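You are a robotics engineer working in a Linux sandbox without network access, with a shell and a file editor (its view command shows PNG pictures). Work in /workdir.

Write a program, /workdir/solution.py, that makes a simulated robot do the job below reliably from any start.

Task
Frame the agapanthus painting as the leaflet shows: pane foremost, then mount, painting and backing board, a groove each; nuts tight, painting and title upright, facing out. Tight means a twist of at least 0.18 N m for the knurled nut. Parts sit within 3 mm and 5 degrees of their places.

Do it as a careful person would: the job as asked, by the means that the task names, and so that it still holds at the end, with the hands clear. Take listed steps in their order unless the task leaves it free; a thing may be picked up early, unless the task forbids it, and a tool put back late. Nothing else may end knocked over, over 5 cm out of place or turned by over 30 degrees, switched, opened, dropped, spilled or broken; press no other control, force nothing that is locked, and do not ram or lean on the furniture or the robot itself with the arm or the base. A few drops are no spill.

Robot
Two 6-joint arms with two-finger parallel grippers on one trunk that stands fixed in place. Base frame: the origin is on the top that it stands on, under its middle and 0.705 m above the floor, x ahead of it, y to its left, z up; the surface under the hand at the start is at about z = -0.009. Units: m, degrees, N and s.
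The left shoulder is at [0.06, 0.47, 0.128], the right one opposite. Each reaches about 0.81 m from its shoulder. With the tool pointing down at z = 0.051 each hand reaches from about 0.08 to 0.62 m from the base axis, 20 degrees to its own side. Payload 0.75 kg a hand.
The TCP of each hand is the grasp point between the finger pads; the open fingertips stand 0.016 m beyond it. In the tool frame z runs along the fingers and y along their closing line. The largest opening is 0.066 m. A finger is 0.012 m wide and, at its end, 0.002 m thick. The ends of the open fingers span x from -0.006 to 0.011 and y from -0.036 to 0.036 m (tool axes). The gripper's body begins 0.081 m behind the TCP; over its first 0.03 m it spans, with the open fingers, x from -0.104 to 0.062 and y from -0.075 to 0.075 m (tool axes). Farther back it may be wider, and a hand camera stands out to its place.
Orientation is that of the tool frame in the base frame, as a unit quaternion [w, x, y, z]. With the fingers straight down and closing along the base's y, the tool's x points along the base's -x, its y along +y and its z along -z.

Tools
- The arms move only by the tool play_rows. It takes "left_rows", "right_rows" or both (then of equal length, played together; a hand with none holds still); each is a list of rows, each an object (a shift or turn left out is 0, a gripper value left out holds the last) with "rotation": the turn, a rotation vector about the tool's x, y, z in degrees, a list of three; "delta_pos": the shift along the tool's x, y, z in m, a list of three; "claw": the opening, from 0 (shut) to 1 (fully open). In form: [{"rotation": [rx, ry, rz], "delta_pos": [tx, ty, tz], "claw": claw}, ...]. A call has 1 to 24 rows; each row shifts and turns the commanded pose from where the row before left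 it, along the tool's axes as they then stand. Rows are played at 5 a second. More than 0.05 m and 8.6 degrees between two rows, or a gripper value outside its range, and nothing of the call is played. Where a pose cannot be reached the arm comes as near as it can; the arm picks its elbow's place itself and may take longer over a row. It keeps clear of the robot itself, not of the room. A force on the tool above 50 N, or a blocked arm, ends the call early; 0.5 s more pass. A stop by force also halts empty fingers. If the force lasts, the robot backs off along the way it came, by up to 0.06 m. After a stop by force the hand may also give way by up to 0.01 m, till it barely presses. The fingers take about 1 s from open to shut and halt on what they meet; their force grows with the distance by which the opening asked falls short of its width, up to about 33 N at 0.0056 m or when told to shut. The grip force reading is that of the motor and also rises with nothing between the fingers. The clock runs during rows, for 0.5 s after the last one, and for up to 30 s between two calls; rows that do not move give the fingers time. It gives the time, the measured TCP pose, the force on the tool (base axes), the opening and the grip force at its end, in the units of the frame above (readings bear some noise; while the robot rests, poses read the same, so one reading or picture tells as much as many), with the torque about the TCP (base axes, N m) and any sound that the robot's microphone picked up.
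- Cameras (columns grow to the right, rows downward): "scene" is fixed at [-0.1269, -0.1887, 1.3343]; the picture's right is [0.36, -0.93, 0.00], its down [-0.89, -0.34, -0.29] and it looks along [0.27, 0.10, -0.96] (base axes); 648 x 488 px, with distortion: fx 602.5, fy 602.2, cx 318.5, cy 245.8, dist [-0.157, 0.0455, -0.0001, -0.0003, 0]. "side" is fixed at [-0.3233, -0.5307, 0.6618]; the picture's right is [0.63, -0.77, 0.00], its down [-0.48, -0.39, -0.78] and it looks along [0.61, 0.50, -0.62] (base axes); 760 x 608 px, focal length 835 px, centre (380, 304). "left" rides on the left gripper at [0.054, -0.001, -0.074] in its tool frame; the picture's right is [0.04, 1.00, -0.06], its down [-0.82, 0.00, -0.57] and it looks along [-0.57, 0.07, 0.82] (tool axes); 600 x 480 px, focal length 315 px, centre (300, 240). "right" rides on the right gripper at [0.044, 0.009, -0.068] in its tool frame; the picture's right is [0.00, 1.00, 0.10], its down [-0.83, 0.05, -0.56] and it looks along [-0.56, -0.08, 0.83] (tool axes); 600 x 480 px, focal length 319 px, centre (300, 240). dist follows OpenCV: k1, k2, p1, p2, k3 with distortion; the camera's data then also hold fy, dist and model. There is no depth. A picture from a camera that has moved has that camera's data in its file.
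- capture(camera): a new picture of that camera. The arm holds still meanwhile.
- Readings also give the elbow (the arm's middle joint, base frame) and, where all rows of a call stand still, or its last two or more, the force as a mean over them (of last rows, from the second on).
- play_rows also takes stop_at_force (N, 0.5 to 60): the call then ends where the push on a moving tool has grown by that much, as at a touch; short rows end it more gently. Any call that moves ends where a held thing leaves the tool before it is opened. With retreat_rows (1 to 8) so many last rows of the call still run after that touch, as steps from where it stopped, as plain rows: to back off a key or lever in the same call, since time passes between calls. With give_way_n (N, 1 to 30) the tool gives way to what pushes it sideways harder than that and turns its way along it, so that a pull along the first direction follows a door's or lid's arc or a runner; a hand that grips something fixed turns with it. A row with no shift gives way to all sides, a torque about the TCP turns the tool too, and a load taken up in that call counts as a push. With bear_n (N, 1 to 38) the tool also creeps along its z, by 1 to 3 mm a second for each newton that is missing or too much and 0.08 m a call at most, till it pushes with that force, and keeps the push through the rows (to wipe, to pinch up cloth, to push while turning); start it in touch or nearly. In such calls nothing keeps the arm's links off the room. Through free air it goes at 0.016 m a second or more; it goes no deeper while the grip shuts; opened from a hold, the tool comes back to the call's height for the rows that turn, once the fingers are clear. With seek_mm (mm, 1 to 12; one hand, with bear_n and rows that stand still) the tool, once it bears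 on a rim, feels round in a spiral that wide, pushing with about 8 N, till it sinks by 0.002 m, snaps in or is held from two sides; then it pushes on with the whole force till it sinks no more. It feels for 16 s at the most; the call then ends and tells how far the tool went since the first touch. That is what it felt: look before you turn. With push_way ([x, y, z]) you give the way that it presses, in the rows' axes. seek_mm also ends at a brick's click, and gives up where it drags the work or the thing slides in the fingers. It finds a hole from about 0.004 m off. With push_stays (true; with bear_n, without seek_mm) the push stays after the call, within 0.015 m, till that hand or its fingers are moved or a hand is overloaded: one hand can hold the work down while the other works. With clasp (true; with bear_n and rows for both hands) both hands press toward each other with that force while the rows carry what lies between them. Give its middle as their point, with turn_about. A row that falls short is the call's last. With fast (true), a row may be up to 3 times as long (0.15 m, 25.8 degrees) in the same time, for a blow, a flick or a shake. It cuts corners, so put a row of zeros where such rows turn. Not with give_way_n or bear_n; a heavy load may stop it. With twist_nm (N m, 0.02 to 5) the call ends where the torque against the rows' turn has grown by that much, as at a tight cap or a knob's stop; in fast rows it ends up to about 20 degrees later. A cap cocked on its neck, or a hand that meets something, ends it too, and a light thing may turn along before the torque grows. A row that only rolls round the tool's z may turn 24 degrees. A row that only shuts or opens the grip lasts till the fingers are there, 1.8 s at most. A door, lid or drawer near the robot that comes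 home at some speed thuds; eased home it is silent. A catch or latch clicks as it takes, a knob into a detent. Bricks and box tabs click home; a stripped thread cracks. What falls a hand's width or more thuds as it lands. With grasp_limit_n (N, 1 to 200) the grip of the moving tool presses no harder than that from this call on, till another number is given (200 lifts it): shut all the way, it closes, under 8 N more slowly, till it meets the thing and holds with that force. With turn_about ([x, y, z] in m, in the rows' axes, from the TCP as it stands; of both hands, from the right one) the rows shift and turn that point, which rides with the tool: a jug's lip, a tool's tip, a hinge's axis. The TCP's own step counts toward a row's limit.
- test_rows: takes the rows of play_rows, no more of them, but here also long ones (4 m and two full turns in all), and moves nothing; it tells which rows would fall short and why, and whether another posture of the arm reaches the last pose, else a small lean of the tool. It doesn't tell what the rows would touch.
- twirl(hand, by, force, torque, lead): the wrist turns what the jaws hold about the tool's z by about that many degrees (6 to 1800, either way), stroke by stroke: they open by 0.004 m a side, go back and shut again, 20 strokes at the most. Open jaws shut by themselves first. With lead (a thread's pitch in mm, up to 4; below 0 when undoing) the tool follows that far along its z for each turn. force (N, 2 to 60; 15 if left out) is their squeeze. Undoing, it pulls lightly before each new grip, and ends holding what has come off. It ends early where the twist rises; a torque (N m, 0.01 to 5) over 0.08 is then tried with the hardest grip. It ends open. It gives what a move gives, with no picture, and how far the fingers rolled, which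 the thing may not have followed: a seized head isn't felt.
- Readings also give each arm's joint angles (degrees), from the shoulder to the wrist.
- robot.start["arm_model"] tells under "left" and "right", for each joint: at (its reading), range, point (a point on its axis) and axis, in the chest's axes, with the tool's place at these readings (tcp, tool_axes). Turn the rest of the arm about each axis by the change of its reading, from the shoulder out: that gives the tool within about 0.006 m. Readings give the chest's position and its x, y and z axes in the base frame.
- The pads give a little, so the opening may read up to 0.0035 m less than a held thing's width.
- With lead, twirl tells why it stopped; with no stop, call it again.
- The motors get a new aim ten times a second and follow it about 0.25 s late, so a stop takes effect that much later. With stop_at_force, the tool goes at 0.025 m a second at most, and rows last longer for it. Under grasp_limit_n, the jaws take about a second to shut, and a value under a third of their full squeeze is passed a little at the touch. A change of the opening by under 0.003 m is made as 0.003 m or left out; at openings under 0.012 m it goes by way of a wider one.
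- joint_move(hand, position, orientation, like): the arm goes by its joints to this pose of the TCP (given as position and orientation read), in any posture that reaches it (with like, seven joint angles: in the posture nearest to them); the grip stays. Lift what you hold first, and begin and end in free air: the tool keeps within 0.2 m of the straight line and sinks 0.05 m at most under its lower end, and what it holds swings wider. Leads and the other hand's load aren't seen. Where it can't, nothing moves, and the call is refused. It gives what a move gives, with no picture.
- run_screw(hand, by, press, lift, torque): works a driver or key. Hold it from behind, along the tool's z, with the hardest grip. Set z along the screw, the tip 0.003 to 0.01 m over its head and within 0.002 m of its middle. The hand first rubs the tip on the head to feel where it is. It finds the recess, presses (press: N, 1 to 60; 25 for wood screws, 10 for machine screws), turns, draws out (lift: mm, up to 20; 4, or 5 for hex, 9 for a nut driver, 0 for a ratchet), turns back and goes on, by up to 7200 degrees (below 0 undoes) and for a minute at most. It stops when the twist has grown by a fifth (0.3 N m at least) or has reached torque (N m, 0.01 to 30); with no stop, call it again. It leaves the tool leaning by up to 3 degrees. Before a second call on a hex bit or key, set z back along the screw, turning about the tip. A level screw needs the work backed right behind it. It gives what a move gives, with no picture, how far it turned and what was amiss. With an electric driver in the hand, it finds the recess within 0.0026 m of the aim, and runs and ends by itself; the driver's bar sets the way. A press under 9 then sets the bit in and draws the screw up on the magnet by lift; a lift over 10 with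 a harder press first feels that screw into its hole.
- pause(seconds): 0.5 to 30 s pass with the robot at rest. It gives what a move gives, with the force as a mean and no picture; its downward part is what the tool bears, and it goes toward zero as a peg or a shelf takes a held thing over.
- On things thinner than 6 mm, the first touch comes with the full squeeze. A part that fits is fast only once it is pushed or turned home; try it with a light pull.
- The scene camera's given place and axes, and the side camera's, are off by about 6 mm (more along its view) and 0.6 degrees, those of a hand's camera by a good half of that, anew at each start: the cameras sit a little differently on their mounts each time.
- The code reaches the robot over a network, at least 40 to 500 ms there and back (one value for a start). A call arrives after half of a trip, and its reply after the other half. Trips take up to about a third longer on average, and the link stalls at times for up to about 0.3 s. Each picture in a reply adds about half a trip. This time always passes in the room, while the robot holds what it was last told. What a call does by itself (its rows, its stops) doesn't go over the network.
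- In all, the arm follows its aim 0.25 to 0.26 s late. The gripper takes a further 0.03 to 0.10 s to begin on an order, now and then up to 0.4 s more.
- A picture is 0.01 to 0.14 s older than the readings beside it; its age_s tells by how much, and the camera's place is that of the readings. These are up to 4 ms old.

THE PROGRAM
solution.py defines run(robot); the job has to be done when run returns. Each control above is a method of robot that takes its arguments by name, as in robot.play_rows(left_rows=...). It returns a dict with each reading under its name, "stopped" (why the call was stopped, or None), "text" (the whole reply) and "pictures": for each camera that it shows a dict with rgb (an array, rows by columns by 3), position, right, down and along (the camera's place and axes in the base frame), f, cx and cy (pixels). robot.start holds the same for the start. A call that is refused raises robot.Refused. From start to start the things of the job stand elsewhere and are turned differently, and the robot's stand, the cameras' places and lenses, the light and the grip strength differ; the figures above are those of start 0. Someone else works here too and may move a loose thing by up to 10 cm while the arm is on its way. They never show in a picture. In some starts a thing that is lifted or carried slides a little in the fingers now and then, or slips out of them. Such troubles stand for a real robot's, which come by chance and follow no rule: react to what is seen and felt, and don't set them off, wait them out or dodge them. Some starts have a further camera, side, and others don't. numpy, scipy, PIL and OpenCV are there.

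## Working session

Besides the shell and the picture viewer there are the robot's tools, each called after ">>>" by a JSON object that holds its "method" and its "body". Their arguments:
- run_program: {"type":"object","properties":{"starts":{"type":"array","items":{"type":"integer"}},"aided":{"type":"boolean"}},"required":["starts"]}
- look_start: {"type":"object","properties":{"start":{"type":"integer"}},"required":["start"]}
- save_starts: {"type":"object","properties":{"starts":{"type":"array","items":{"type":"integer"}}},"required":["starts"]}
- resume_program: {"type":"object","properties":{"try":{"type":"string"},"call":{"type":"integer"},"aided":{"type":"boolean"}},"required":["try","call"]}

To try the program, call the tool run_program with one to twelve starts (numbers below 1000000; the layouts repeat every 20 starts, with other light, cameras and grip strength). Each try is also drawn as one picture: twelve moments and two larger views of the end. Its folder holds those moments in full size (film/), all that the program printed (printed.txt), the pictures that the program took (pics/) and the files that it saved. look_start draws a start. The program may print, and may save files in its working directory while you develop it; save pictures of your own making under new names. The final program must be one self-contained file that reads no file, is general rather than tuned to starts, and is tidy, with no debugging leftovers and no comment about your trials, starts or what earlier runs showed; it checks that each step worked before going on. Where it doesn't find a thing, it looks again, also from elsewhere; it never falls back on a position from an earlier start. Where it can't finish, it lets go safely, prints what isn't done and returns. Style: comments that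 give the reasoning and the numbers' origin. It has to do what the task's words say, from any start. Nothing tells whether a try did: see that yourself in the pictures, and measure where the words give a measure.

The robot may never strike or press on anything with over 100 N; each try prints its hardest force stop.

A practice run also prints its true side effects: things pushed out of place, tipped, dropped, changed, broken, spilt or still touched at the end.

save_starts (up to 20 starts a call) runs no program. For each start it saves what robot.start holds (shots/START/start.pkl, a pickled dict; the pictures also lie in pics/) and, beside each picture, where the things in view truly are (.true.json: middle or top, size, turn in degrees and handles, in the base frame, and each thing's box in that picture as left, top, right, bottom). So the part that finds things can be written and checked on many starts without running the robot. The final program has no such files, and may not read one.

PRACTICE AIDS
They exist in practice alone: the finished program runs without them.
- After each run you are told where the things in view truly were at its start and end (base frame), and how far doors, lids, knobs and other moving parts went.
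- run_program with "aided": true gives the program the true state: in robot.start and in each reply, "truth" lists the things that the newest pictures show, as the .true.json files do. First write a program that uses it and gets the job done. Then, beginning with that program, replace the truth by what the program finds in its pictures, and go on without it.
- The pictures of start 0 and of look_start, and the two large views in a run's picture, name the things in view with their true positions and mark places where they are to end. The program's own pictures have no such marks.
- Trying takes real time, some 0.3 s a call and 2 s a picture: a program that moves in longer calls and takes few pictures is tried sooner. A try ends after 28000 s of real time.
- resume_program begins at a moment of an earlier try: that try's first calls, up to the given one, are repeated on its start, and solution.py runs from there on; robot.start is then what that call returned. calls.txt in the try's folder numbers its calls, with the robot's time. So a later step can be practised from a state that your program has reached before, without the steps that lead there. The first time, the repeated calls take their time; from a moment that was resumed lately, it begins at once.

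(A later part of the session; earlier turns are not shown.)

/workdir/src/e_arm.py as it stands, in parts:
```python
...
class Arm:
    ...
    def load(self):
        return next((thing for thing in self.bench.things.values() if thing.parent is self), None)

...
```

```bash
cd /workdir && cat src/e_arm.py
```

```text
# ----------------------------------------------------------------------------------- arms

# Friction and sag: a joint's reading less its command, after it has moved up or down its range,
# and what the shoulder adds to that with the arm stretched out (measured in free moves).
LAG = {1: np.array([-0.15, -0.2, -0.1, -0.12, -0.11, -0.13]) * DEG,
       -1: np.array([0.15, 0.77, 0.8, 0.12, 0.32, 0.18]) * DEG}
SHOULDER_LAG = {1: 0.55 * DEG, -1: 2.25 * DEG}
SCATTER = np.array([0.1, 0.13, 0.13, 0.2, 0.2, 0.2]) * DEG      # of where a moved joint sticks
TRAVEL_GAP = 25 * MM        # a fast move strays by up to 10 mm and cuts its corners
ROW_SHIFT, ROW_TURN = 0.026, 5 * DEG    # leaves room in a row's limit for the change of LAG
WOBBLE = spread(0.25, 0.06)             # what the arm's error model leaves unexplained


def loads(q):
    """The weight on shoulder, elbow and wrist, as shares of that with the arm stretched out."""
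    fore = np.sin(q[..., 1] + q[..., 2])
    hand = np.sin(q[..., 1] + q[..., 2] + q[..., 4])
    return np.stack([0.6 * np.sin(q[..., 1] + 0.2) + 0.4 * fore, fore, hand], -1)


class Room:
    """Boxes and balls to keep clear of, above the table."""

    def __init__(self, boxes, balls, floor):
        self.boxes = [(inv(pose), np.array(half)) for pose, half in boxes]
        self.balls, self.floor = balls, floor

    def gaps(self, centres, radii):
        """The clearance of each of these balls."""
        flat = centres.reshape(-1, 3)
        least = flat[:, Z] - self.floor
        for into, half in self.boxes:
            outside = np.maximum(np.abs(carry(into, flat)) - half, 0)
            least = np.minimum(least, np.sqrt(np.einsum('ij,ij->i', outside, outside)))
        for others, sizes in self.balls:
            squares = (flat ** 2).sum(1)[:, None] - 2 * flat @ others.T + (others ** 2).sum(1)
            least = np.minimum(least, (np.sqrt(np.maximum(squares, 0)) - sizes).min(1))
        return least.reshape(centres.shape[:-1]) - radii

    def hides(self, eye, points):
        """Whether something stands between eye and each of the points."""
        hidden = np.zeros(len(points), bool)
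        for into, half in self.boxes:
            hidden |= ray_hits(carry(into, eye), carry(into, points), np.array([[-half, half]]))
        for centres, radii in self.balls:
            ways = points - eye
            shares = np.clip((centres - eye) @ ways.T / (ways ** 2).sum(1), 0, 1)
            apart = norm(eye + shares[..., None] * ways - centres[:, None], axis=2)
            hidden |= (apart < radii[:, None]).any(0)
        return hidden


class Arm:
    """One arm. q holds its joint angles as read; poses are the true ones, as estimated."""

    def __init__(self, bench, side):
        self.bench, self.side, self.estimate = bench, side, bench.estimate
        start = bench.robot.start
        self.signs = np.where([1, 0, 0, 1, 0, 1], -SIDE[side], 1)
        self.foot = Body(self.estimate, deviations=spread(3, 0.5))
        self.offset_slot = self.estimate.unknowns(np.array([0.4, 0.6, 0.8, 2.2, 1.5, 2.2]) * DEG)
        self.sag_slot = self.estimate.unknowns(np.array([0.3, 0.5, 0.2]) * DEG)
        self.wobble_slot = self.estimate.unknowns(WOBBLE)
        self.q = self.joints_read(start)
        self.read(start)
        mount = inv(tool_at(side, self.q)) @ camera_pose(start['pictures'][side])
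        self.camera = Body(self.estimate, self, mount, spread(4, 0.35))
        self.lag = {way: lag.copy() for way, lag in LAG.items()}
        self.lose_command()

    def joints_read(self, reply):
        """The angles are given to 0.1 degrees; the tool's position pins them down further."""
        q = np.delete(reply[self.side + '_joint angles'], 2) * DEG * self.signs
        axes = Rotation.from_quat(np.roll(reply[self.side + '_orientation'], -1))
        given = from_vector(np.r_[reply[self.side + '_position'], axes.as_rotvec()])
        trials = tool_at(self.side, q + 1e-3 * np.vstack([np.zeros(6), np.eye(6)]))
        misses = to_vector(inv(given) @ trials) / spread(0.1, 0.05)
        slopes = (misses[1:] - misses[0]).T
        return q - 1e-3 * np.linalg.solve(np.eye(6) + slopes.T @ slopes, slopes.T @ misses[0])

    def read(self, reply):
        q = self.joints_read(reply)
        self.estimate.fade(self.wobble_slot, np.exp(-norm(q - self.q) / (30 * DEG)), WOBBLE)
        self.q, self.opening = q, reply[self.side + '_gripper_width']

    def lose_command(self):
        """After a stop, the robot's next row starts from about where the arm is."""
        self.command, self.command_known = self.q.copy(), False

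    def regain_command(self):
        """Rows are relative, so an error in their start would grow with the way. This names
        the start outright, without moving; it is for free air only."""
        if self.command_known:
            return
        self.lag = {way: lag.copy() for way, lag in LAG.items()}
        q = self.q - self.lags(self.q, 0)
        tool = tool_at(self.side, q)
        try:
            reply = self.bench.call(
                'joint_move', hand=self.side, position=tool[:3, 3].tolist(),
                orientation=np.roll(Rotation.from_matrix(tool[:3, :3]).as_quat(), 1).tolist(),
                like=np.insert(q * self.signs / DEG, 2, 0).tolist())
        except self.bench.robot.Refused:
            return
        if not reply['stopped']:
            self.command, self.command_known = q, True

    # The error model: each joint's zero is off, and three joints give under their load.

    def joint_errors(self, q, x):
        return x[..., self.offset_slot] + (x[..., self.sag_slot] * loads(q)) @ np.eye(6)[[1, 2, 4]]

    def pose_at(self, q, x=None):
        x = self.estimate.x if x is None else x
        return (self.foot.pose(x) @ tool_at(self.side, q + self.joint_errors(q, x))
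                @ from_vector(x[..., self.wobble_slot]))

    def pose(self, x=None):
        return self.pose_at(self.q, x)

    def doubt(self):
        """The deviation of the tool's place against the things; it shrinks with every picture."""
        anchor = next(iter(self.bench.known()), self.bench.table)
        slopes = self.estimate.slopes(lambda x: (inv(anchor.pose(x)) @ self.pose(x))[..., :3, 3])[1]
        return min(norm(slopes) / 3 ** 0.5, 10 * MM)

    def joints(self, tool):
        x = self.estimate.x
        wobble = from_vector(x[self.wobble_slot])
        q = joints_for(self.side, inv(self.foot.pose()) @ tool @ inv(wobble))
        return q - self.joint_errors(q - self.joint_errors(q, x), x)

    # Keeping clear.

    def load(self):
        return next((thing for thing in self.bench.things.values() if thing.parent is self), None)

    def tool_balls(self, opening=None, load=None, in_hand=None):
        """Balls that cover the hand and what it holds, now or as given."""
        balls = hand_balls(self.opening if opening is None else opening)
        if opening is None and self.load():
            load, in_hand = self.load(), self.load().on_parent()
        if load:
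            size = self.estimate.size()
            edges = np.array(block(*zip(load.shape.low * size, load.shape.high * size)))
            points = np.vstack([np.linspace(a, b, 2 + int(norm(a - b) / 0.02)) for a, b in edges])
            points = np.unique(points, axis=0)
            balls = np.vstack([balls, np.c_[carry(in_hand, points), np.full(len(points), MM)]])
        return balls

    def balls(self, q=None, on_tool=None):
        q = self.q if q is None else q
        centres, radii = arm_balls(self.side, q + self.joint_errors(q, self.estimate.x),
                                   self.tool_balls() if on_tool is None else on_tool)
        return carry(self.foot.pose(), centres), radii

    def gap(self, q, room, on_tool=None):
        return room.gaps(*self.balls(q, on_tool)).min(-1)

    def route(self, goal):
        """Postures to pass on a clear way to goal, or None: straight, or by one or two detours."""
        room, on_tool = self.bench.room(self), self.tool_balls()
        ends = np.array([self.q, goal])
        end_balls = self.balls(ends, on_tool)
        end_gaps, least_room = room.gaps(*end_balls), min(joint_room(ends).min(), 0) - DEG
        levers = np.array([0.5, 0.5, 0.4, 0.25, 0.25, 0.12])

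        def clear(q):
            # At the ends a ball may be closer to things than it should come on the way.
            centres, radii = self.balls(q, on_tool)
            allowed = (end_gaps - 2 * MM + 0.15 * norm(centres[:, None] - end_balls[0], axis=3))
            enough = room.gaps(centres, radii) > np.minimum(TRAVEL_GAP, allowed.min(1))
            return enough.all(1) & (joint_room(q) >= least_room)

        def free(a, b):
            way = np.linspace(a, b, 3 + int(np.abs(a - b) @ levers / 0.02))
            return clear(way[2::5]).all() and clear(way).all()

        if free(self.q, goal):
            return [goal]
        random = np.random.default_rng(0)
        vias = self.q + random.uniform(-0.2, 1.2, (1200, 1)).clip(0, 1) * (goal - self.q)
        vias += (random.normal([0, -0.7, 0, 0, 0, 0], 1, vias.shape) / levers
                 * random.uniform(0.02, 0.16, (len(vias), 1)))
        vias = vias[clear(vias)]
        vias = vias[norm((vias[:, None] - ends) * levers, axis=2).sum(1).argsort()]
        from_start, to_goal = [], []
        for via in vias[::2]:
            first, second = free(self.q, via), free(via, goal)
            if first and second:
                return [via, goal]
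            from_start += [via] * int(first)
            to_goal += [via] * int(second)
        pairs = itertools.product(from_start[:-16:-1], to_goal[:-16:-1])
        return next(([a, b, goal] for a, b in pairs if free(a, b)), None)

    # Moving.

    def lags(self, q, ways):
        """Each joint's lag when it moves up (1) or down (-1); for 0, the middle between them."""
        stretch = loads(q)[..., :1] * np.eye(6)[1]
        return sum((self.lag[way] + SHOULDER_LAG[way] * stretch) * (1 + way * ways) / 2
                   for way in (1, -1))

    def send(self, commands, opening=None, **options):
        """Play joint commands as rows. Gives why the call was stopped, or None."""
        commands = np.vstack([self.command, commands, commands[-1:], commands[-1:]])  # to rest
        tools = tool_at(self.side, commands)
        rows = [{'delta_pos': step[:3].tolist(), 'rotation': (step[3:] / DEG).tolist()}
                for step in to_vector(inv(tools[:-1]) @ tools[1:]).round(9)]
        if opening is not None:
            rows[0]['claw'] = min(opening / MAX_OPENING, 1.0)
        for first in range(0, len(rows), 24):
            reply = self.bench.call('play_rows', **{self.side + '_rows': rows[first:first + 24]},
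                                    **options)
            if reply['stopped']:
                self.lose_command()
                return reply['stopped']
        self.command = commands[-1]
        return None

    def follow(self, path, learn=True, **options):
        """Pass through postures, leading each joint by its lag. A joint that is to stay is
        commanded to the middle of its friction band. In free air the lags are learnt anew."""
        path = np.atleast_2d(path)
        steps = np.diff(np.vstack([self.q, path]), axis=0)
        ways = np.sign(steps) * (np.abs(steps) > 1e-5)
        stopped = self.send(path - self.lags(path, ways), **options)
        if learn and not stopped:
            miss = np.clip(self.q - path[-1], -DEG, DEG) * np.abs(ways[-1])
            for way in (1, -1):
                self.lag[way] += np.where(ways[-1] == way, 0.6, 0.2) * miss
        return stopped

    def glide(self, tool, step=12 * MM, **options):
        """Move the tool in a straight line, which the caller has checked."""
        path = self.joints(between(self.pose(), tool, step))
        if joint_room(path).min() < min(joint_room(self.q), 0) - 2.5 * DEG:
            raise Trouble(f'the {self.side} arm does not reach along a straight move')
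        return self.follow(path, **options)

    def travel(self, goal, opening=None):
        """Go to a posture through free air."""
        corners = self.route(goal)
        if corners is None:
            raise Trouble(f'the {self.side} arm finds no clear way')
        self.regain_command()
        path = [self.q]
        for corner in corners:
            tools = tool_at(self.side, np.linspace(path[-1], corner, 21))
            steps = to_vector(inv(tools[:-1]) @ tools[1:]) * 20
            count = max(norm(steps[:, :3], axis=1).max() / ROW_SHIFT,
                        norm(steps[:, 3:], axis=1).max() / ROW_TURN,
                        np.abs(corner - path[-1]).max() / (8 * DEG))
            shares = np.linspace(0, 1, int(count) + 2)[1:]
            shares = np.insert(shares, -1, 1 - shares[0] / 3)       # ease into each corner
            path += list(path[-1] + shares[:, None] * (corner - path[-1]))
        stopped = self.follow(path[1:], opening=opening)
        if stopped:
            raise Trouble(f'the {self.side} arm was stopped on its way: {stopped}')

    def settle(self, goal, tolerance, work=np.eye(4), tries=25):
        """Bring the pose work (on the tool) to goal, within a tolerance in goal's axes.

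        Each joint that is moved sticks again some way off, so only the fewest are moved that
        are expected to pay, again and again until the readings are right.
        """
        subsets = [np.array(chosen) for chosen in itertools.product((0, 1), repeat=6)][1:]
        for attempt in range(tries + 1):
            trials = self.pose_at(self.q + 1e-4 * np.vstack([np.zeros(6), np.eye(6)]))
            misses = to_vector(inv(goal) @ trials @ work) / tolerance
            miss, slopes = misses[0], (misses[1:] - misses[0]).T / 1e-4
            if np.abs(miss).max() < 1 + 0.5 * attempt / tries:
                return True
            if attempt == tries:
                return False
            steps = [-np.linalg.lstsq(slopes * chosen, miss, rcond=1e-9)[0] for chosen in subsets]
            costs = [(((miss + slopes @ step) ** 2 + 0.5 * (slopes * SCATTER) ** 2 @ chosen) ** 2).sum()
                     + 1e3 * (np.abs(miss + slopes @ step).max() > 0.8)
                     for step, chosen in zip(steps, subsets)]
            step = steps[np.argmin(costs)]
            count = 1 + int(np.abs(step).max() / DEG)
            stopped = self.follow(self.q + np.arange(1, count + 1)[:, None] / count * step)
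            if stopped:
                raise Trouble(f'the {self.side} arm was stopped while aiming: {stopped}')

    def grip(self, opening):
        """Move the fingers alone; they have arrived when this returns."""
        rows = [{'claw': min(opening / MAX_OPENING, 1.0)}, {}, {}]
        if self.bench.call('play_rows', **{self.side + '_rows': rows})['stopped']:
            self.lose_command()
```

```bash
cd /workdir && cat src/f_find.py src/g_bench.py
```

```text
# -------------------------------------------------------------------------------- finding

def within(u, v, half_u, half_v):
    return (np.abs(u) < half_u) & (np.abs(v) < half_v)


def ramp(value, start, end):
    return np.clip((value - start) / (end - start), 0, 1)


class TopView:
    """A picture laid onto the level of the low parts' tops, for finding things by colour.

    Colours are taken relative to the table's, which cancels the light and the camera's cast.
    Cells that are hidden by what is already known count as unseen.
    """

    CELL = 3 * MM

    def __init__(self, bench, picture, height=16 * MM):
        self.table = bench.table.pose()[Z, 3]
        xs, ys = np.arange(-0.07, 0.75, self.CELL), np.arange(-0.6, 0.6, self.CELL)
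        self.points = np.stack(np.broadcast_arrays(xs[:, None], ys, self.table + height), -1)
        colours, seen = picture.colours(self.points)
        known = Room(bench.boxes(), [], self.table)
        seen[seen] = ~known.hides(picture.camera.pose()[:3, 3], self.points[seen])
        logs = np.log(colours + 8)
        red, green, blue = np.moveaxis(logs - np.median(logs[seen | ~seen.any()], axis=0), -1, 0)
        self.seen, self.light = seen, (red + green + blue) / 3
        warmth = np.maximum(red - blue, 1.3 * (red - green))
        self.wood = seen * ramp(warmth, 0.08, 0.18)
        self.blue = seen * ramp(blue - red, 0.3, 0.5)
        self.brass = seen * ramp(green - blue, 0.15, 0.55)
        self.slate = seen * ramp(self.light, -0.3, -0.5) * ramp(warmth, 0.18, 0.08)

    def matches(self, layers, yaws, least, count=3, reach=130):
        """The best places, as poses on the table, of a pattern that scores at least so much.

        A layer is (weight, map, region); a region is a test on a thing's own X and Y in mm.
        """
        span = np.arange(-(reach // 3), reach // 3 + 1) * self.CELL / MM
        x, y = span[:, None], span
        scores = []
        for yaw in yaws:
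            u, v = x * np.cos(yaw) + y * np.sin(yaw), y * np.cos(yaw) - x * np.sin(yaw)
            kernels = [region(u, v).astype('f') for _, _, region in layers]
            scores.append(sum(cv2.filter2D(cells.astype('f'), -1, weight * kernel / kernel.sum(),
                                           borderType=cv2.BORDER_CONSTANT)
                              for (weight, cells, _), kernel in zip(layers, kernels)))
        best, best_yaw, poses = np.max(scores, 0), np.argmax(scores, 0), []
        while len(poses) < count and best.max() >= least:
            cell = np.unravel_index(best.argmax(), best.shape)
            poses.append(shift(*self.points[cell][:2], self.table) @ turn(Z, yaws[best_yaw[cell]]))
            best[norm(self.points - self.points[cell], axis=2) < 0.012] = -1
        return poses

    def candidates(self, thing):
        """Likely poses of a standing thing; the edge fit has the last word."""
        def slab(cells, half_u, half_v, rim=12):
            return [(1, cells, lambda u, v: within(u, v, half_u, half_v)),
                    (-1, cells, lambda u, v: (within(u, v, half_u + rim, half_v + rim)
                                              & ~within(u, v, half_u, half_v)))]

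        yaws = np.arange(-180, 0, 4) * DEG      # a half turn, with the front toward the robot
        if thing.name == 'frame':
            return self.matches(slab(self.slate + self.wood, 107, 46) + [
                (1, self.slate, lambda u, v: within(u, np.abs(v) - 35, 100, 9)),
                (1, self.wood, lambda u, v: within(u, v, 85, 14))], yaws, 1.2, 6)
        if thing.name in RACKS:
            own_half = self.points[..., Y] * SIDE[thing.name.split()[0]] > -0.04
            return self.matches(slab((self.wood + self.blue) * own_half, 85, 59), yaws, 0.35, 12)
        if thing.name == 'holder':
            return self.matches(slab(self.wood, 44, 12, 8), yaws, 0.4, 5)
        if thing.name == 'rail':
            return self.matches(slab(self.wood, 90, 18), yaws, 0.4, 6)
        return self.matches([(1, self.brass, lambda u, v: np.hypot(u, v) < 12),
                             (-1, self.brass, lambda u, v: np.abs(np.hypot(u, v) - 21) < 4)],
                            [0], 0.25, 6, 30)

    def leaflet(self):
        """The pose of the leaflet's lower edge, or None: 0.4 m of bright paper that rises from
        its shadow on the table, with a dark panel printed above its right half."""
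        ahead, behind = np.roll(self.light, 1, 0), np.roll(self.light, -1, 0)
        bare = np.roll(self.seen & (self.wood < 0.5) & (self.light > -0.45), 3, 0)
        step = ramp(behind - ahead, 0.03, 0.15) * (behind > -0.2) * bare
        found = self.matches([(1, step, lambda u, v: within(u, v, 200, 3)),
                              (0.5, self.seen & (self.light < -0.4),
                               lambda u, v: within(u - 100, v - 50, 75, 25))],
                             np.arange(-125, -55) * DEG, 0.55, 1, 230)
        return found[0] if found else None


# ---------------------------------------------------------------------------------- bench

# The robot's own stand, as (middle, half size): the mast's foot, the mast, the arms' feet.
FIXTURES = [((0, 0, 0.04), (0.056, 0.056, 0.065)), ((-0.1, 0, 0.4), (0.125, 0.03, 0.3)),
            ((0.0, 0.47, 0.03), (0.145, 0.11, 0.05)), ((0.0, -0.47, 0.03), (0.145, 0.11, 0.05))]
# The arms stay over the table: beyond its far edge and its ends stand a wall and furniture.
FIXTURES += [((0.95, 0, 0.5), (0.2, 1, 0.5)), ((0.3, 0.93, 0.3), (1, 0.2, 0.3)),
             ((0.3, -0.93, 0.3), (1, 0.2, 0.3))]
NUDGED = spread((5, 5, 0.05), (0.02, 0.02, 3))      # a loose thing that may have been touched
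IN_SLOT = spread((1.5, 0.8, 0.3), (3, 0.1, 0.4))    # a plate leans in its slot either way
STOCK = {'left rack': [('pane', -RACK_SLOT_Y, RACK_FLOOR), ('painting', RACK_SLOT_Y, RACK_FLOOR)],
         'right rack': [('mount', -RACK_SLOT_Y, RACK_FLOOR),
                        ('backing board', RACK_SLOT_Y, RACK_FLOOR)],
         'holder': [('title', 0, HOLDER_FLOOR)]}


class Bench:
    """The robot, its cameras and all that is known of the things before it."""

    def __init__(self, robot):
        self.robot, self.estimate = robot, Estimate()
        self.table = Body(self.estimate, None, shift(z=-0.005), spread((0, 0, 6), 0))
        self.things = {name: Thing(self.estimate, name) for name in SHAPES}
        self.frame = self.things['frame']
        self.arms = {side: Arm(self, side) for side in SIDE}
        self.cameras = {side: arm.camera for side, arm in self.arms.items()}
        self.cameras['scene'] = Body(self.estimate, None,
                                     camera_pose(robot.start['pictures']['scene']),
                                     spread((5, 5, 12), 0.5))
        self.leaflet = None     # the pose of its lower edge

    def call(self, control, **arguments):
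        reply = getattr(self.robot, control)(**arguments)
        for arm in self.arms.values():
            arm.read(reply)
        return reply

    def other(self, arm):
        return next(other for other in self.arms.values() if other is not arm)

    def known(self):
        def placed(body):
            return placed(body.parent) if isinstance(body, Thing) else body is not None

        return [thing for thing in self.things.values() if placed(thing)]

    def boxes(self, without=()):
        """(pose, half size) of the leaflet and of all known things that no hand holds."""
        boxes = []
        if self.leaflet is not None:    # up to 0.47 m wide and 0.29 m high, leaning some 20 degrees
            boxes.append((self.leaflet @ turn(X, -17 * DEG) @ shift(0, 0.09, 0.1), (0.25, 0.1, 0.21)))
        for thing in self.known():
            if thing not in without and not isinstance(thing.parent, Arm):
                pose = thing.pose()
                boxes += [(pose @ shift(*(low + high) / 2), (high - low) / 2)
                          for low, high in thing.shape.boxes * self.estimate.size()]
        return boxes

    def room(self, arm=None, without=()):
        """What stands in the way; for a given arm, the other arm too."""
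        boxes = [(shift(*middle), half) for middle, half in FIXTURES] + self.boxes(without)
        if not all(self.things[name].parent for name in ('frame',) + RACKS):
            boxes.append((shift(0.35, 0, 0), (0.3, 0.36, 0.175)))   # a tall thing may be anywhere
        if self.leaflet is None:
            far = max([0.38] + [thing.middle()[X] for thing in self.known()]) + 0.08
            boxes.append((shift(far) @ turn(Y, 17 * DEG) @ shift(0.1, 0, 0.1), (0.1, 0.6, 0.21)))
        return Room(boxes, [self.other(arm).balls()] if arm else [], self.table.pose()[Z, 3])

    # Going places.

    def park(self, arm):
        """Draw the arm in beside the work, out of the scene camera's and the other arm's way."""
        q = np.array([25 * SIDE[arm.side], -32, 105, 0, 95, 0]) * DEG
        if np.abs(arm.q - q).max() > 4 * DEG:
            arm.travel(q)

    def go(self, arm, q, opening=None):
        """Travel to a posture; the other arm makes way if it has to."""
        other = self.other(arm)
        if arm.gap(q, Room([], [other.balls()], -1)) < TRAVEL_GAP or arm.route(q) is None:
            self.park(other)
        arm.travel(q, opening)

    def viewpoints(self, arm, target, distances, room):
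        """Clear postures in which the hand's camera has target above its fingers, and the
        camera's pose in each."""
        random, count = np.random.default_rng(0), 4000
        tools = (pointing_down(random.uniform(-180, 180, count) * DEG,
                               random.uniform(-50, 95, count) * DEG)
                 @ turn(X, random.normal(0, 20 * DEG, count)))
        ahead = random.uniform(*distances, (count, 1, 1)) * [0, -0.2, 0.98]
        tools[:, :3, 3] = target - carry(tools @ arm.camera.on_parent(), ahead)[:, 0]
        postures = arm.joints(tools)
        postures = postures[joint_room(postures) > 3 * DEG]
        postures = postures[arm.gap(postures, room) > TRAVEL_GAP + 3 * arm.doubt()]
        return postures, arm.pose_at(postures) @ arm.camera.on_parent()

    def go_to_any(self, arm, postures, costs):
        """Travel to the cheapest of these postures that can be got to."""
        for q in postures[np.argsort(costs)[:12:3]]:
            if arm.route(q) is not None:
                arm.travel(q, None if arm.load() else MAX_OPENING)
                return True
        return False

    # Looking.

    def picture(self, camera):
        data = self.robot.capture(camera=camera)['pictures'][camera]
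        balls = [np.concatenate(part) for part in zip(*(arm.balls() for arm in self.arms.values()))]
        return Picture(data, self.cameras[camera], balls)

    def look(self, camera):
        """Take a picture and fit all known things to it; picture.fits tells how each did."""
        picture, known = self.picture(camera), self.known()
        picture.align([thing for thing in known
                       if not thing.shape.clear and not isinstance(thing.parent, Arm)], known)
        for thing in sorted(known, key=lambda thing: (
                thing.parent is not self.table, thing.shape.clear, -Marks(picture, thing).count)):
            before = self.estimate.snapshot()
            picture.fit(thing, known)
            first, after = picture.fits[thing], self.estimate.snapshot()
            if first is not None and first < 0.85:
                # It may have slipped, or an earlier fit was wrong: try afresh.
                self.estimate.restore(before)
                thing.loosen(thing.slack)
                if not picture.fit(thing, known, max(first + 0.12, GOOD_FIT)):
                    self.estimate.restore(after)
                    picture.fits[thing] = first
        return picture

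    def stand_at(self, thing, picture, pose):
        """Put a thing on the table where a top view of this picture has it."""
        thing.put(self.table, NUDGED, lambda x: self.table.pose(x) @ inv(self.table.pose()) @ pose)
        thing.loosen(spread((40, 40, 0), (0, 0, 5)))
        ends = np.array([[thing.shape.low[X], 0, 0.016], [thing.shape.high[X], 0, 0.016]])
        seen = carry(picture.view(thing), ends)

        def moved(x):
            pixels = picture.project(carry(picture.view(thing, x), ends)) - picture.project(seen)
            return pixels.reshape(x.shape[:-1] + (4,))

        doubt = 4 * MM + 0.05 * thing.shape.high[X]
        self.estimate.constrain(moved, np.full(4, doubt * picture.focal[X] / seen[:, Z].mean()))
        # A stand comes with its plates; which sheet is which is told later, from nearby.
        for name, y, z in STOCK.get(thing.name, ()):
            self.stand_in(self.things[name], thing, y, z)

    def slot_darkness(self, picture, y):
        """How much darker than its banks the frame's base is where the title's slot would be."""
        points = np.stack(np.meshgrid(np.linspace(-22, 22, 12), y + np.array([-7, -1, 0, 1, 7]),
                                      BASE_TOP), -1)[:, :, 0] * MM
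        colours, seen = picture.colours(carry(self.frame.stretched(), points))
        eye = inv(picture.view(self.frame))[:3, 3]
        if seen.mean() < 0.8 or ray_hits(eye, points[2], self.frame.shape.boxes).any():
            return 0.15         # halfway between a plain base and a slot
        grey = np.median(colours.mean(2), axis=1) + 1
        return 1 - grey[1:4].min() / grey[[0, 4]].min()

    def find(self, thing, picture):
        """Search the whole picture for a thing that stands on the table."""
        riders = [part for part in self.things.values() if part.parent is thing]
        was, thing.parent = heading(thing.pose()), None
        candidates, room = TopView(self, picture).candidates(thing), Room(self.boxes(), [], -1)
        before = self.estimate.snapshot()

        def attempt(pose):
            self.estimate.restore(before)
            self.stand_at(thing, picture, pose)
            picture.fit(thing, self.known())
            stands_free = room.gaps(thing.middle()[None], 0.8 * thing.shape.high[Y])[0] > 0
            return stands_free * (picture.fits[thing] or 0)

        qualities = []
        for pose in candidates:
            qualities.append(attempt(pose))
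            if qualities[-1] > 0.8:
                break
        if max(qualities, default=0) < GOOD_FIT:
            self.estimate.restore(before)
            thing.parent = None
            return False
        pose = candidates[np.argmax(qualities)]
        attempt(pose)
        # The title's slot tells the frame's front. Once parts are in it, they may hide the slot.
        if thing is self.frame and (
                abs(wrap(heading(pose) - was)) > np.pi / 2 if riders else
                self.slot_darkness(picture, -TITLE_Y) > self.slot_darkness(picture, TITLE_Y)):
            attempt(pose @ turn(Z, np.pi))
        thing.loosen(NUDGED / 2)
        return True

    def stand_in(self, plate, stand, y, z, turned=False):
        plate.put(stand, IN_SLOT, lambda x: stand.at(0, y, z, x=x) @ turn(Z, np.pi * turned))
```

```bash
cd /workdir && cat dev/rec.py dev/fake.py dev/off.py dev/t3.py dev/t_park.py dev/g.py dev/ed.py; ls; ls runs; ls start0/pics
```

```text
import pickle, time
class Rec:
    def __init__(s, robot):
        s.r = robot; s.start = robot.start; s.Refused = robot.Refused
        s.f = open('rec.pkl', 'wb'); pickle.dump(('start', {}, robot.start), s.f); s.n = 0; s.last = robot.start
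    def __getattr__(s, name):
        def call(**kw):
            out = getattr(s.r, name)(**kw); s.n += 1; s.last = out
            pickle.dump((name, kw, out), s.f); s.f.flush()
            return out
        return call
"""kinematic stand-in, to catch plain bugs before a run"""
import pickle,sys,os
exec(open('/workdir/solution.py').read())
class Fake:
    class Refused(Exception): pass
    def __init__(s,k):
        s.start=pickle.load(open(f'/workdir/shots/{k}/start.pkl','rb')); s.r={**s.start,'stopped':None}
        s.T={h:from_vector(np.r_[s.r[h+'_position'],Rotation.from_quat(np.roll(s.r[h+'_orientation'],-1)).as_rotvec()]) for h in SIDE}
    def out(s):
        s.r=dict(s.r); s.r.pop('pictures',None)
        for h,T in s.T.items():
            s.r[h+'_position']=T[:3,3].tolist(); s.r[h+'_orientation']=np.roll(Rotation.from_matrix(T[:3,:3]).as_quat(),1).tolist()
            s.r[h+'_joint angles']=np.insert(joints_for(h,T)*np.where([1,0,0,1,0,1],-SIDE[h],1)/DEG,2,0).tolist()
        return s.r
    def play_rows(s,**kw):
        for h in SIDE:
            for r in kw.get(h+'_rows',[]):
                v=np.r_[r.get('delta_pos',[0,0,0]),np.array(r.get('rotation',[0,0,0]))*DEG]; assert norm(v[:3])<.05 and norm(v[3:])<8.6*DEG,v
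                s.T[h]=s.T[h]@from_vector(v)
        return s.out()
    def joint_move(s,hand,position,orientation,like):
        s.T[hand]=from_vector(np.r_[position,Rotation.from_quat(np.roll(orientation,-1)).as_rotvec()]); return s.out()
    def pause(s,seconds): return s.out()
    def capture(s,camera): return {'pictures':{camera:s.start['pictures'][camera]}}
os.chdir('/tmp'); run(Fake(int(sys.argv[1])))
"""offline helpers"""
import pickle,glob,sys,time,os,json
exec(''.join(open(f).read() for f in sorted(glob.glob('/workdir/src/[a-z]_*.py'))))
np.set_printoptions(precision=2,suppress=True,linewidth=200); cv2.setNumThreads(1)
def load(d):
    f=open(glob.glob(f'/workdir/runs/{d}')[0]+'/rec.pkl','rb'); L=[]
    while True:
        try: L.append(pickle.load(f))
        except Exception: return L
class Off:
    class Refused(Exception): pass
    def __init__(s,start): s.start=s.now=start
    def capture(s,camera): return s.now
def grid(ims,cols,out='/workdir/v/m.png'):
    h=max(i.shape[0] for i in ims); w=max(i.shape[1] for i in ims)
    ims=[np.pad(i,((0,h-i.shape[0]),(0,w-i.shape[1]),(0,0))) for i in ims]
    while len(ims)%cols: ims.append(ims[0]*0)
    cv2.imwrite(out,np.vstack([np.hstack(ims[i:i+cols]) for i in range(0,len(ims),cols)]))
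def scenes():
    """(name, bench with arms parked, truth, rest of record)"""
    for d in sorted(glob.glob('/workdir/runs/008*')):
        L=load(os.path.basename(d)); r=Off(L[0][2]); b=Bench(r)
        i=[n for n,_,_ in L].index('capture')
        for a in b.arms.values(): a.read(L[i-1][2])
        r.now=L[i][2]
        tr={(t['name'],tuple(t['centre'])):t for l in L for t in l[2].get('truth',[])}
        yield d[-2:],b,list(tr.values()),L[i+1:]
    for s in (3,8,9,10,12,14):
        r=Off(pickle.load(open(f'/workdir/shots/{s}/start.pkl','rb')))
        yield str(s),Bench(r),list({(t['name'],tuple(t['centre'])):t for f in glob.glob(f'/workdir/shots/{s}/pics/*.true.json') for t in json.load(open(f))['things']}.values()),[]
KEY={'frame':'standing','rail':'rail','first nut':'nut','second nut':'nut','pane':'pane','mount':'mount','painting':'painting','backing board':'backing','title':'title'}
def terr(t,tr):
    c=[u for u in tr if KEY.get(t.name,'?') in u['name']]
    if not c: return ''
    u=min(c,key=lambda u:norm(t.middle()-u['centre'])); return '%s%+.1f'%(np.round((t.middle()-u['centre'])/MM).astype(int),0 if 'nut' in t.name else (wrap(heading(t.pose())-u['yaw']*DEG) if t.name=='frame' else wrap(2*(heading(t.pose())-u['yaw']*DEG))/2)/DEG)
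def overlay(b,p,k=1):
    im=cv2.resize(p.rgb[:,:,::-1],None,fx=k,fy=k,interpolation=cv2.INTER_CUBIC); im=(255*(im/255.)**0.75).astype(np.uint8)
    for t in b.known():
        m=Marks(p,t,b.known())
        for u,g,s in zip(m.pixels,m.tangents,m.spans):
            a,c=[tuple((((u+.5+e*g*s*.22)*k-.5)*16).astype(int).tolist()) for e in(1,-1)]
            cv2.line(im,a,c,(0,255,0) if p.confirms(t) else (0,0,255),1,cv2.LINE_AA,4)
    return im
exec(open('/workdir/dev/off.py').read())
for i,(s,b,tr,rest) in enumerate(scenes()):
    if s in('12','14') or i%2!=int(sys.argv[1]): continue
    t=time.time(); p=b.picture('scene'); b.leaflet=TopView(b,p,0).leaflet(); out=s
    for n in('frame',)+RACKS+('holder','rail')+NUTS:
        th=b.things[n]; ok=b.find(th,p)
        out+=' | %s %s'%(n[:6],'%.2f %s'%(p.fits[th],terr(th,tr)) if ok else 'MISSING')
    for th in [b.things[n] for n in RACKS]:
            for y in both(RACK_SLOT_Y):
                c=th.at(0,y,50)[:3,3]; nm=min(SHEETS,key=lambda k:min(norm(c-u['centre']) for u in tr if KEY[k] in u['name']))
                b.stand_in(b.things[nm],th,y,RACK_FLOOR)
    b.estimate.cov[b.estimate.size_slot,b.estimate.size_slot]+=np.diag([.012,.03])**2
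    F=[t for t in tr if 'standing' in t['name']][0]
    print(out,np.round(b.estimate.size()[1:]-[F['size'][0]/.22,F['size'][2]/.161],3).tolist(),round(time.time()-t,1))
    cv2.imwrite(f'/workdir/v/s{s}.png',overlay(b,p,2))
    if rest and len(sys.argv)>2:
      k=0
      for n,kw,r in rest:
        if n!='capture':
            for a in b.arms.values(): a.read(r)
            continue
        b.robot.now=r; t=time.time(); p=b.look(kw['camera']); k+=1
        print('  ',k,' '.join('%s %2d'%(t.name[:4],q*99) for t,q in p.fits.items() if q is not None),'| %.1f %.1fs'%(b.arms[kw['camera']].doubt()/MM,time.time()-t))
        cv2.imwrite(f'/workdir/v/s{s}_{k}.png',overlay(b,p,2))
      print('   end',' '.join(terr(t,tr) for t in b.known()),np.round(b.estimate.size()[1:]-[F['size'][0]/.22,F['size'][2]/.161],3).tolist())


def run(robot):
    robot=Rec(robot); b = Bench(robot); rng=np.random.default_rng(1); log=[]
    f0=Arm.follow
    def follow(self,path,**kw):
        q=self.q.copy(); r=f0(self,path,**kw); p=np.vstack([q,path]); log.append((self.side,p[-2],p[-1],self.command.copy(),self.q.copy())); return r
    Arm.follow=follow
    for arm in b.arms.values():
        q=np.array([0,-32,112,0,95,0])*DEG; q[0]=arm.q[0]; q[5]=arm.q[5]
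        arm.travel(q); b.park(arm)
    robot.capture(camera='scene')
    b.leaflet=[(shift(.3,0,.05),(.3,.5,.13)),(shift(.6,0,.1),(.15,.5,.19))]
    for arm in b.arms.values():
        for y in (0.2,0.1,0.05,0.0):
            v=b.viewpoints(arm,np.array([.32,y*SIDE[arm.side]+.03,.04]),(.25,.36))
            arm.travel(v[rng.integers(len(v))]); robot.capture(camera=arm.side)
        for i in range(4):
            T=shift(rng.uniform(.22,.3),rng.uniform(.05,.15)*SIDE[arm.side],.25)@pointing_down(-SIDE[arm.side]*90*DEG,35*DEG)
            arm.travel(arm.joints(T)); n=robot.n
            W=turn(Y,-35*DEG)@shift(z=.1)
            print(arm.settle(T@W,spread((.6,.6,1.5),(1,1,.4)),W),robot.n-n,end='; ')
        b.park(arm)
    pickle.dump(log,open('lag.pkl','wb'))
import sys,cv2,numpy as np
cols=int(sys.argv[1]); w=int(sys.argv[2]); ims=[]
for a in sys.argv[3:]:
    f,*c=a.split(':'); im=cv2.imread(f)
    if c: x,y,W,H=map(int,c[0].split(',')); im=im[y:y+H,x:x+W]
    im=cv2.resize(im,(w,w*im.shape[0]//im.shape[1]),interpolation=cv2.INTER_AREA if w<im.shape[1] else cv2.INTER_CUBIC); cv2.putText(im,f[-22:],(5,16),0,.5,(0,0,255),1); ims.append(im)
h=max(i.shape[0] for i in ims); ims=[np.pad(i,((0,h-i.shape[0]),(0,0),(0,0))) for i in ims]
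while len(ims)%cols: ims.append(ims[0]*0)
cv2.imwrite('/workdir/v/m.png',np.vstack([np.hstack(ims[i:i+cols]) for i in range(0,len(ims),cols)]))
def sub(path,old,new,n=1):
    path='/workdir/'+path; s=open(path).read(); assert s.count(old)==n,(path,s.count(old),old[:60]); open(path,'w').write(s.replace(old,new))
def span(path,a,b,new):
    """replace from the start of a up to the start of b"""
    path='/workdir/'+path; s=open(path).read(); assert s.count(a)==1,(s.count(a),a); i=s.index(a); j=s.index(b,i+1) if b else len(s); open(path,'w').write(s[:i]+new+s[j:])
dev
pics
runs
shots
solution.py
src
start0
v
002_start0
003_start0
003_start1
004_start0
005_start0
006_start0
006_start1
006_start16
006_start7
007_start9
008_start21
008_start22
008_start24
008_start25
008_start26
008_start27
008_start31
008_start33
008_start35
008_start36
008_start37
008_start39
000_left.json
000_left.png
000_right.json
000_right.png
000_scene.json
000_scene.png
000_side.json
000_side.png
```

View /workdir/start0/pics/000_scene.png

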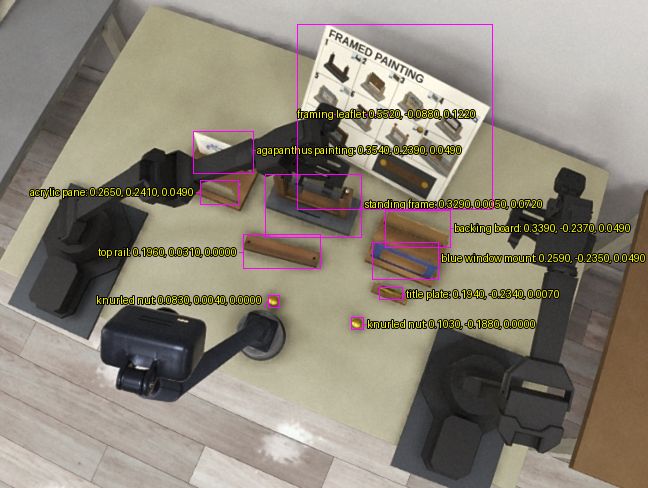

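View /workdir/start0/pics/000_side.png

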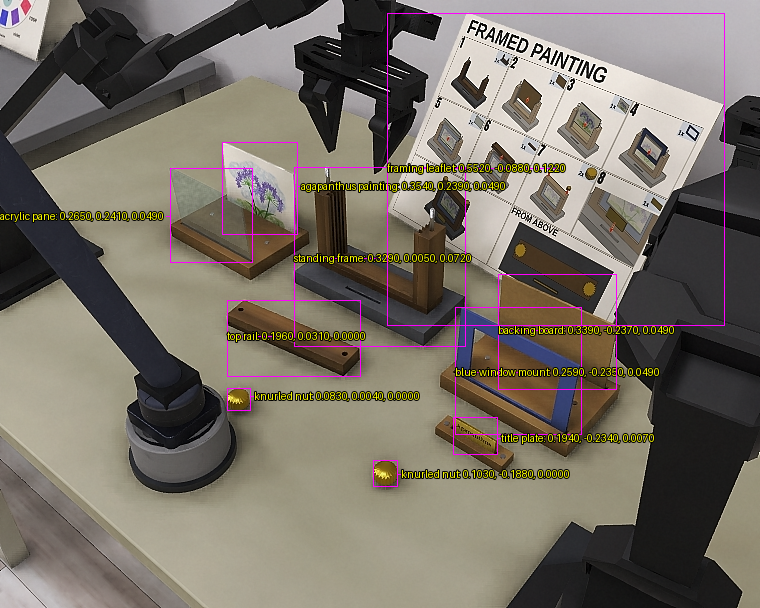

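View /workdir/v/lay.png

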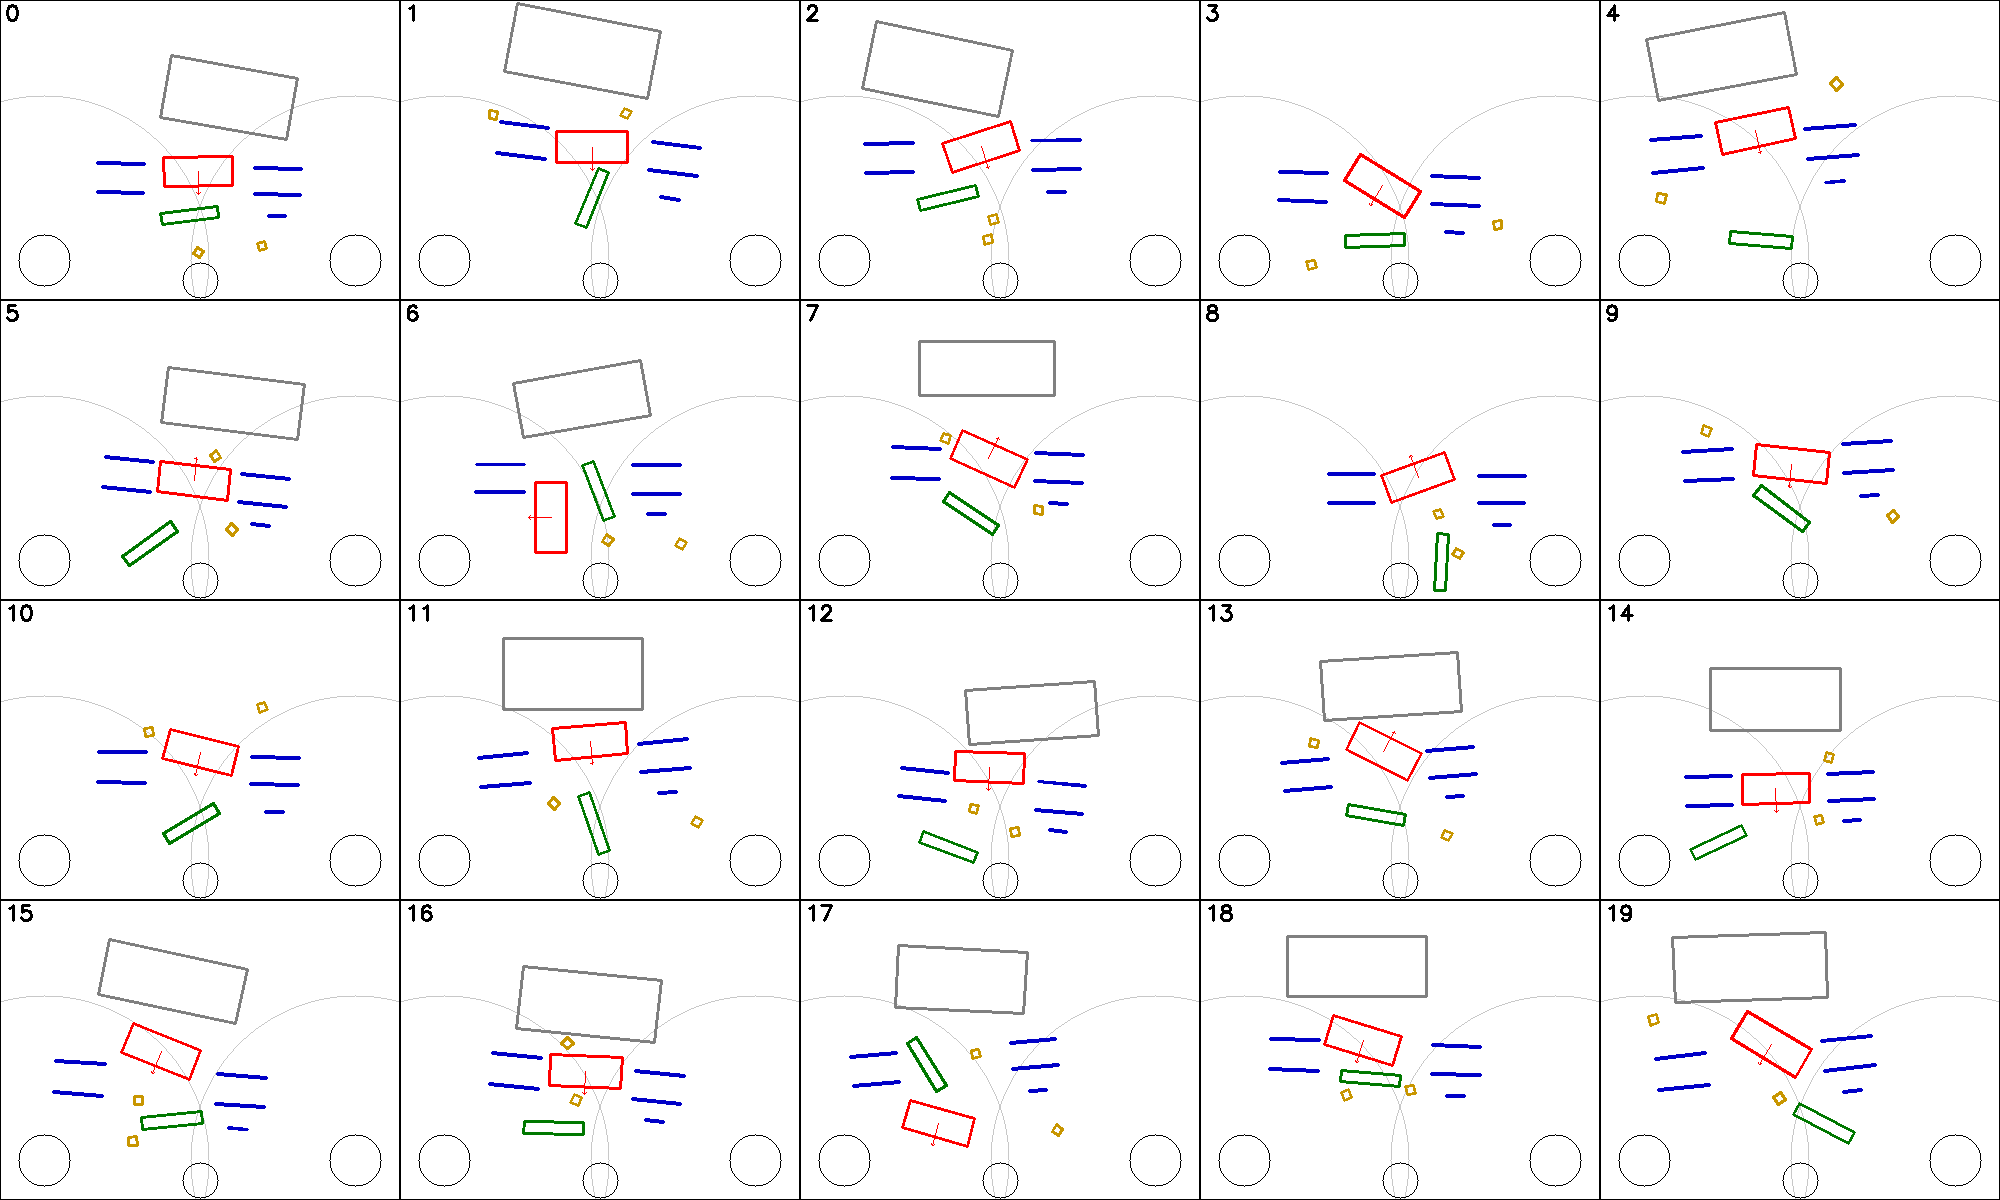

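```bash
cd /workdir && cat dev/lay.py && python3 - <<'E'
import json,glob
for s in range(20):
    T={(t['name'],tuple(t['centre'])):t for f in glob.glob(f'shots/{s}/pics/*.true.json') for t in json.load(open(f))['things']}
    print(s,[(t['name'][-5:],t.get('tilt')) for t in T.values() if t.get('tilt')], [(t['size'],t['centre'],t['yaw']) for t in T.values() if 'leaf' in t['name']], [t['size'] for t in T.values() if 'title' in t['name']])
print(list(T.values())[:3])
E
cat runs/007_start9/printed.txt | head -30
```

```text
import json,glob,numpy as np,cv2
ims=[]
for s in range(20):
    th={}
    for f in glob.glob(f'shots/{s}/pics/*.true.json'):
        d=json.load(open(f))
        d=d['things'] if isinstance(d,dict) and 'things' in d else d
        for t in d: th[(t['name'],tuple(np.round(t['centre'][:2],3)))]=t
    im=np.full((300,400,3),255,np.uint8)
    P=lambda x,y:(int(200-y*330),int(280-x*330))
    for h in(.47,-.47):
        cv2.circle(im,P(.06,h),int(.08*330),(0,0,0),1); cv2.circle(im,P(.06,h),int(.5*330),(200,200,200),1)
    cv2.circle(im,P(0,0),int(.055*330),(0,0,0),1)
    for t in th.values():
        c=np.array(t['centre'][:2]); a=np.radians(t.get('yaw',0)); R=np.array([[np.cos(a),-np.sin(a)],[np.sin(a),np.cos(a)]]); sx,sy=t['size'][:2]
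        n=t['name']; col=(0,0,255) if 'standing' in n else (0,150,200) if 'nut' in n else (0,120,0) if 'rail' in n else (200,0,0) if 'leaflet' not in n else (128,128,128)
        pts=[P(*(c+R@[i*sx/2,j*sy/2])) for i,j in((1,1),(1,-1),(-1,-1),(-1,1))]
        cv2.polylines(im,[np.array(pts)],True,col,2)
        if 'standing' in n: cv2.arrowedLine(im,P(*c),P(*(c+R@[0,-.07])),col,1)
    cv2.putText(im,str(s),(5,20),0,.7,(0,0,0),2); cv2.rectangle(im,(0,0),(399,299),(0,0,0))
    ims.append(im)
cv2.imwrite('v/lay.png',np.vstack([np.hstack(ims[i:i+5]) for i in range(0,20,5)]))
0 [(' pane', 2), ('mount', 2), ('nting', 3), ('board', 2)] [([0.388, 0.19, 0.263], [0.552, -0.088, 0.122], -100.0)] [[0.053, 0.003, 0.024]]
1 [(' pane', 2), ('mount', 2), ('nting', 3), ('board', 2)] [([0.441, 0.208, 0.272], [0.693, 0.052, 0.132], -101.0)] [[0.055, 0.003, 0.027]]
2 [(' pane', 3), ('mount', 2), ('nting', 3), ('board', 2)] [([0.42, 0.205, 0.285], [0.638, 0.189, 0.136], -102.0)] [[0.055, 0.003, 0.023]]
3 [(' pane', 2), ('mount', 2), ('nting', 3), ('board', 2)] [] [[0.054, 0.003, 0.024]]
4 [(' pane', 3), ('nting', 3), ('board', 3)] [([0.426, 0.189, 0.268], [0.676, 0.239, 0.132], -79.0)] [[0.058, 0.003, 0.023]]
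5 [(' pane', 3), ('nting', 4), ('board', 3)] [([0.415, 0.168, 0.251], [0.535, -0.099, 0.119], -97.0)] [[0.054, 0.003, 0.022]]
6 [(' pane', 2), ('mount', 2), ('nting', 3), ('board', 2)] [([0.391, 0.167, 0.266], [0.548, 0.055, 0.128], -80.0)] [[0.055, 0.003, 0.023]]
7 [(' pane', 3), ('nting', 3), ('board', 3)] [([0.407, 0.166, 0.246], [0.641, 0.039, 0.114], -90.0)] [[0.054, 0.003, 0.021]]
8 [(' pane', 3), ('mount', 2), ('nting', 3), ('board', 2)] [] [[0.052, 0.003, 0.023]]
9 [(' pane', 2), ('mount', 2), ('nting', 3), ('board', 2)] [] [[0.056, 0.003, 0.025]]
10 [(' pane', 2), ('mount', 2), ('nting', 3), ('board', 2)] [] [[0.054, 0.003, 0.026]]
11 [(' pane', 3), ('mount', 2), ('nting', 3), ('board', 2)] [([0.419, 0.215, 0.272], [0.623, 0.082, 0.134], -90.0)] [[0.056, 0.003, 0.026]]
12 [(' pane', 3), ('mount', 1), ('nting', 3), ('board', 3)] [([0.394, 0.164, 0.226], [0.507, -0.097, 0.105], -86.0)] [[0.053, 0.003, 0.022]]
13 [(' pane', 3), ('mount', 1), ('nting', 3), ('board', 3)] [([0.416, 0.179, 0.256], [0.586, 0.028, 0.128], -86.0)] [[0.053, 0.003, 0.022]]
14 [(' pane', 3), ('mount', 1), ('nting', 3), ('board', 3)] [([0.396, 0.186, 0.258], [0.547, 0.074, 0.126], -90.0)] [[0.052, 0.003, 0.021]]
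15 [(' pane', 3), ('mount', 1), ('nting', 3), ('board', 2)] [([0.426, 0.169, 0.264], [0.601, 0.083, 0.124], -102.0)] [[0.056, 0.003, 0.023]]
16 [(' pane', 3), ('nting', 3), ('board', 3)] [([0.421, 0.19, 0.241], [0.532, 0.033, 0.111], -96.0)] [[0.055, 0.003, 0.022]]
17 [(' pane', 3), ('mount', 1), ('nting', 3), ('board', 2)] [([0.391, 0.187, 0.243], [0.607, 0.118, 0.112], -93.0)] [[0.051, 0.003, 0.022]]
18 [(' pane', 3), ('nting', 3), ('board', 3)] [([0.419, 0.182, 0.241], [0.646, 0.13, 0.112], -90.0)] [[0.055, 0.003, 0.022]]
19 [(' pane', 3), ('nting', 3), ('board', 3)] [([0.462, 0.197, 0.286], [0.643, 0.151, 0.139], -88.0)] [[0.057, 0.003, 0.023]]
[{'name': 'standing frame', 'centre': [0.411, 0.086, 0.075], 'size': [0.226, 0.097, 0.157], 'yaw': -121.0, 'tilt': 0, 'foot_top_z': [-0.004, 0.153], 'box': [153, 47, 426, 327]}, {'name': 'acrylic pane', 'centre': [0.28, 0.351, 0.052], 'size': [0.154, 0.003, 0.103], 'yaw': -84.0, 'tilt': 3, 'foot_top_z': [0.001, 0.104], 'box': [554, 27, 600, 35]}, {'name': 'blue window mount', 'centre': [0.339, -0.151, 0.052], 'size': [0.154, 0.003, 0.103], 'yaw': -84.0, 'tilt': 0, 'foot_top_z': [0.001, 0.104], 'box': [0, 68, 101, 95]}]
```

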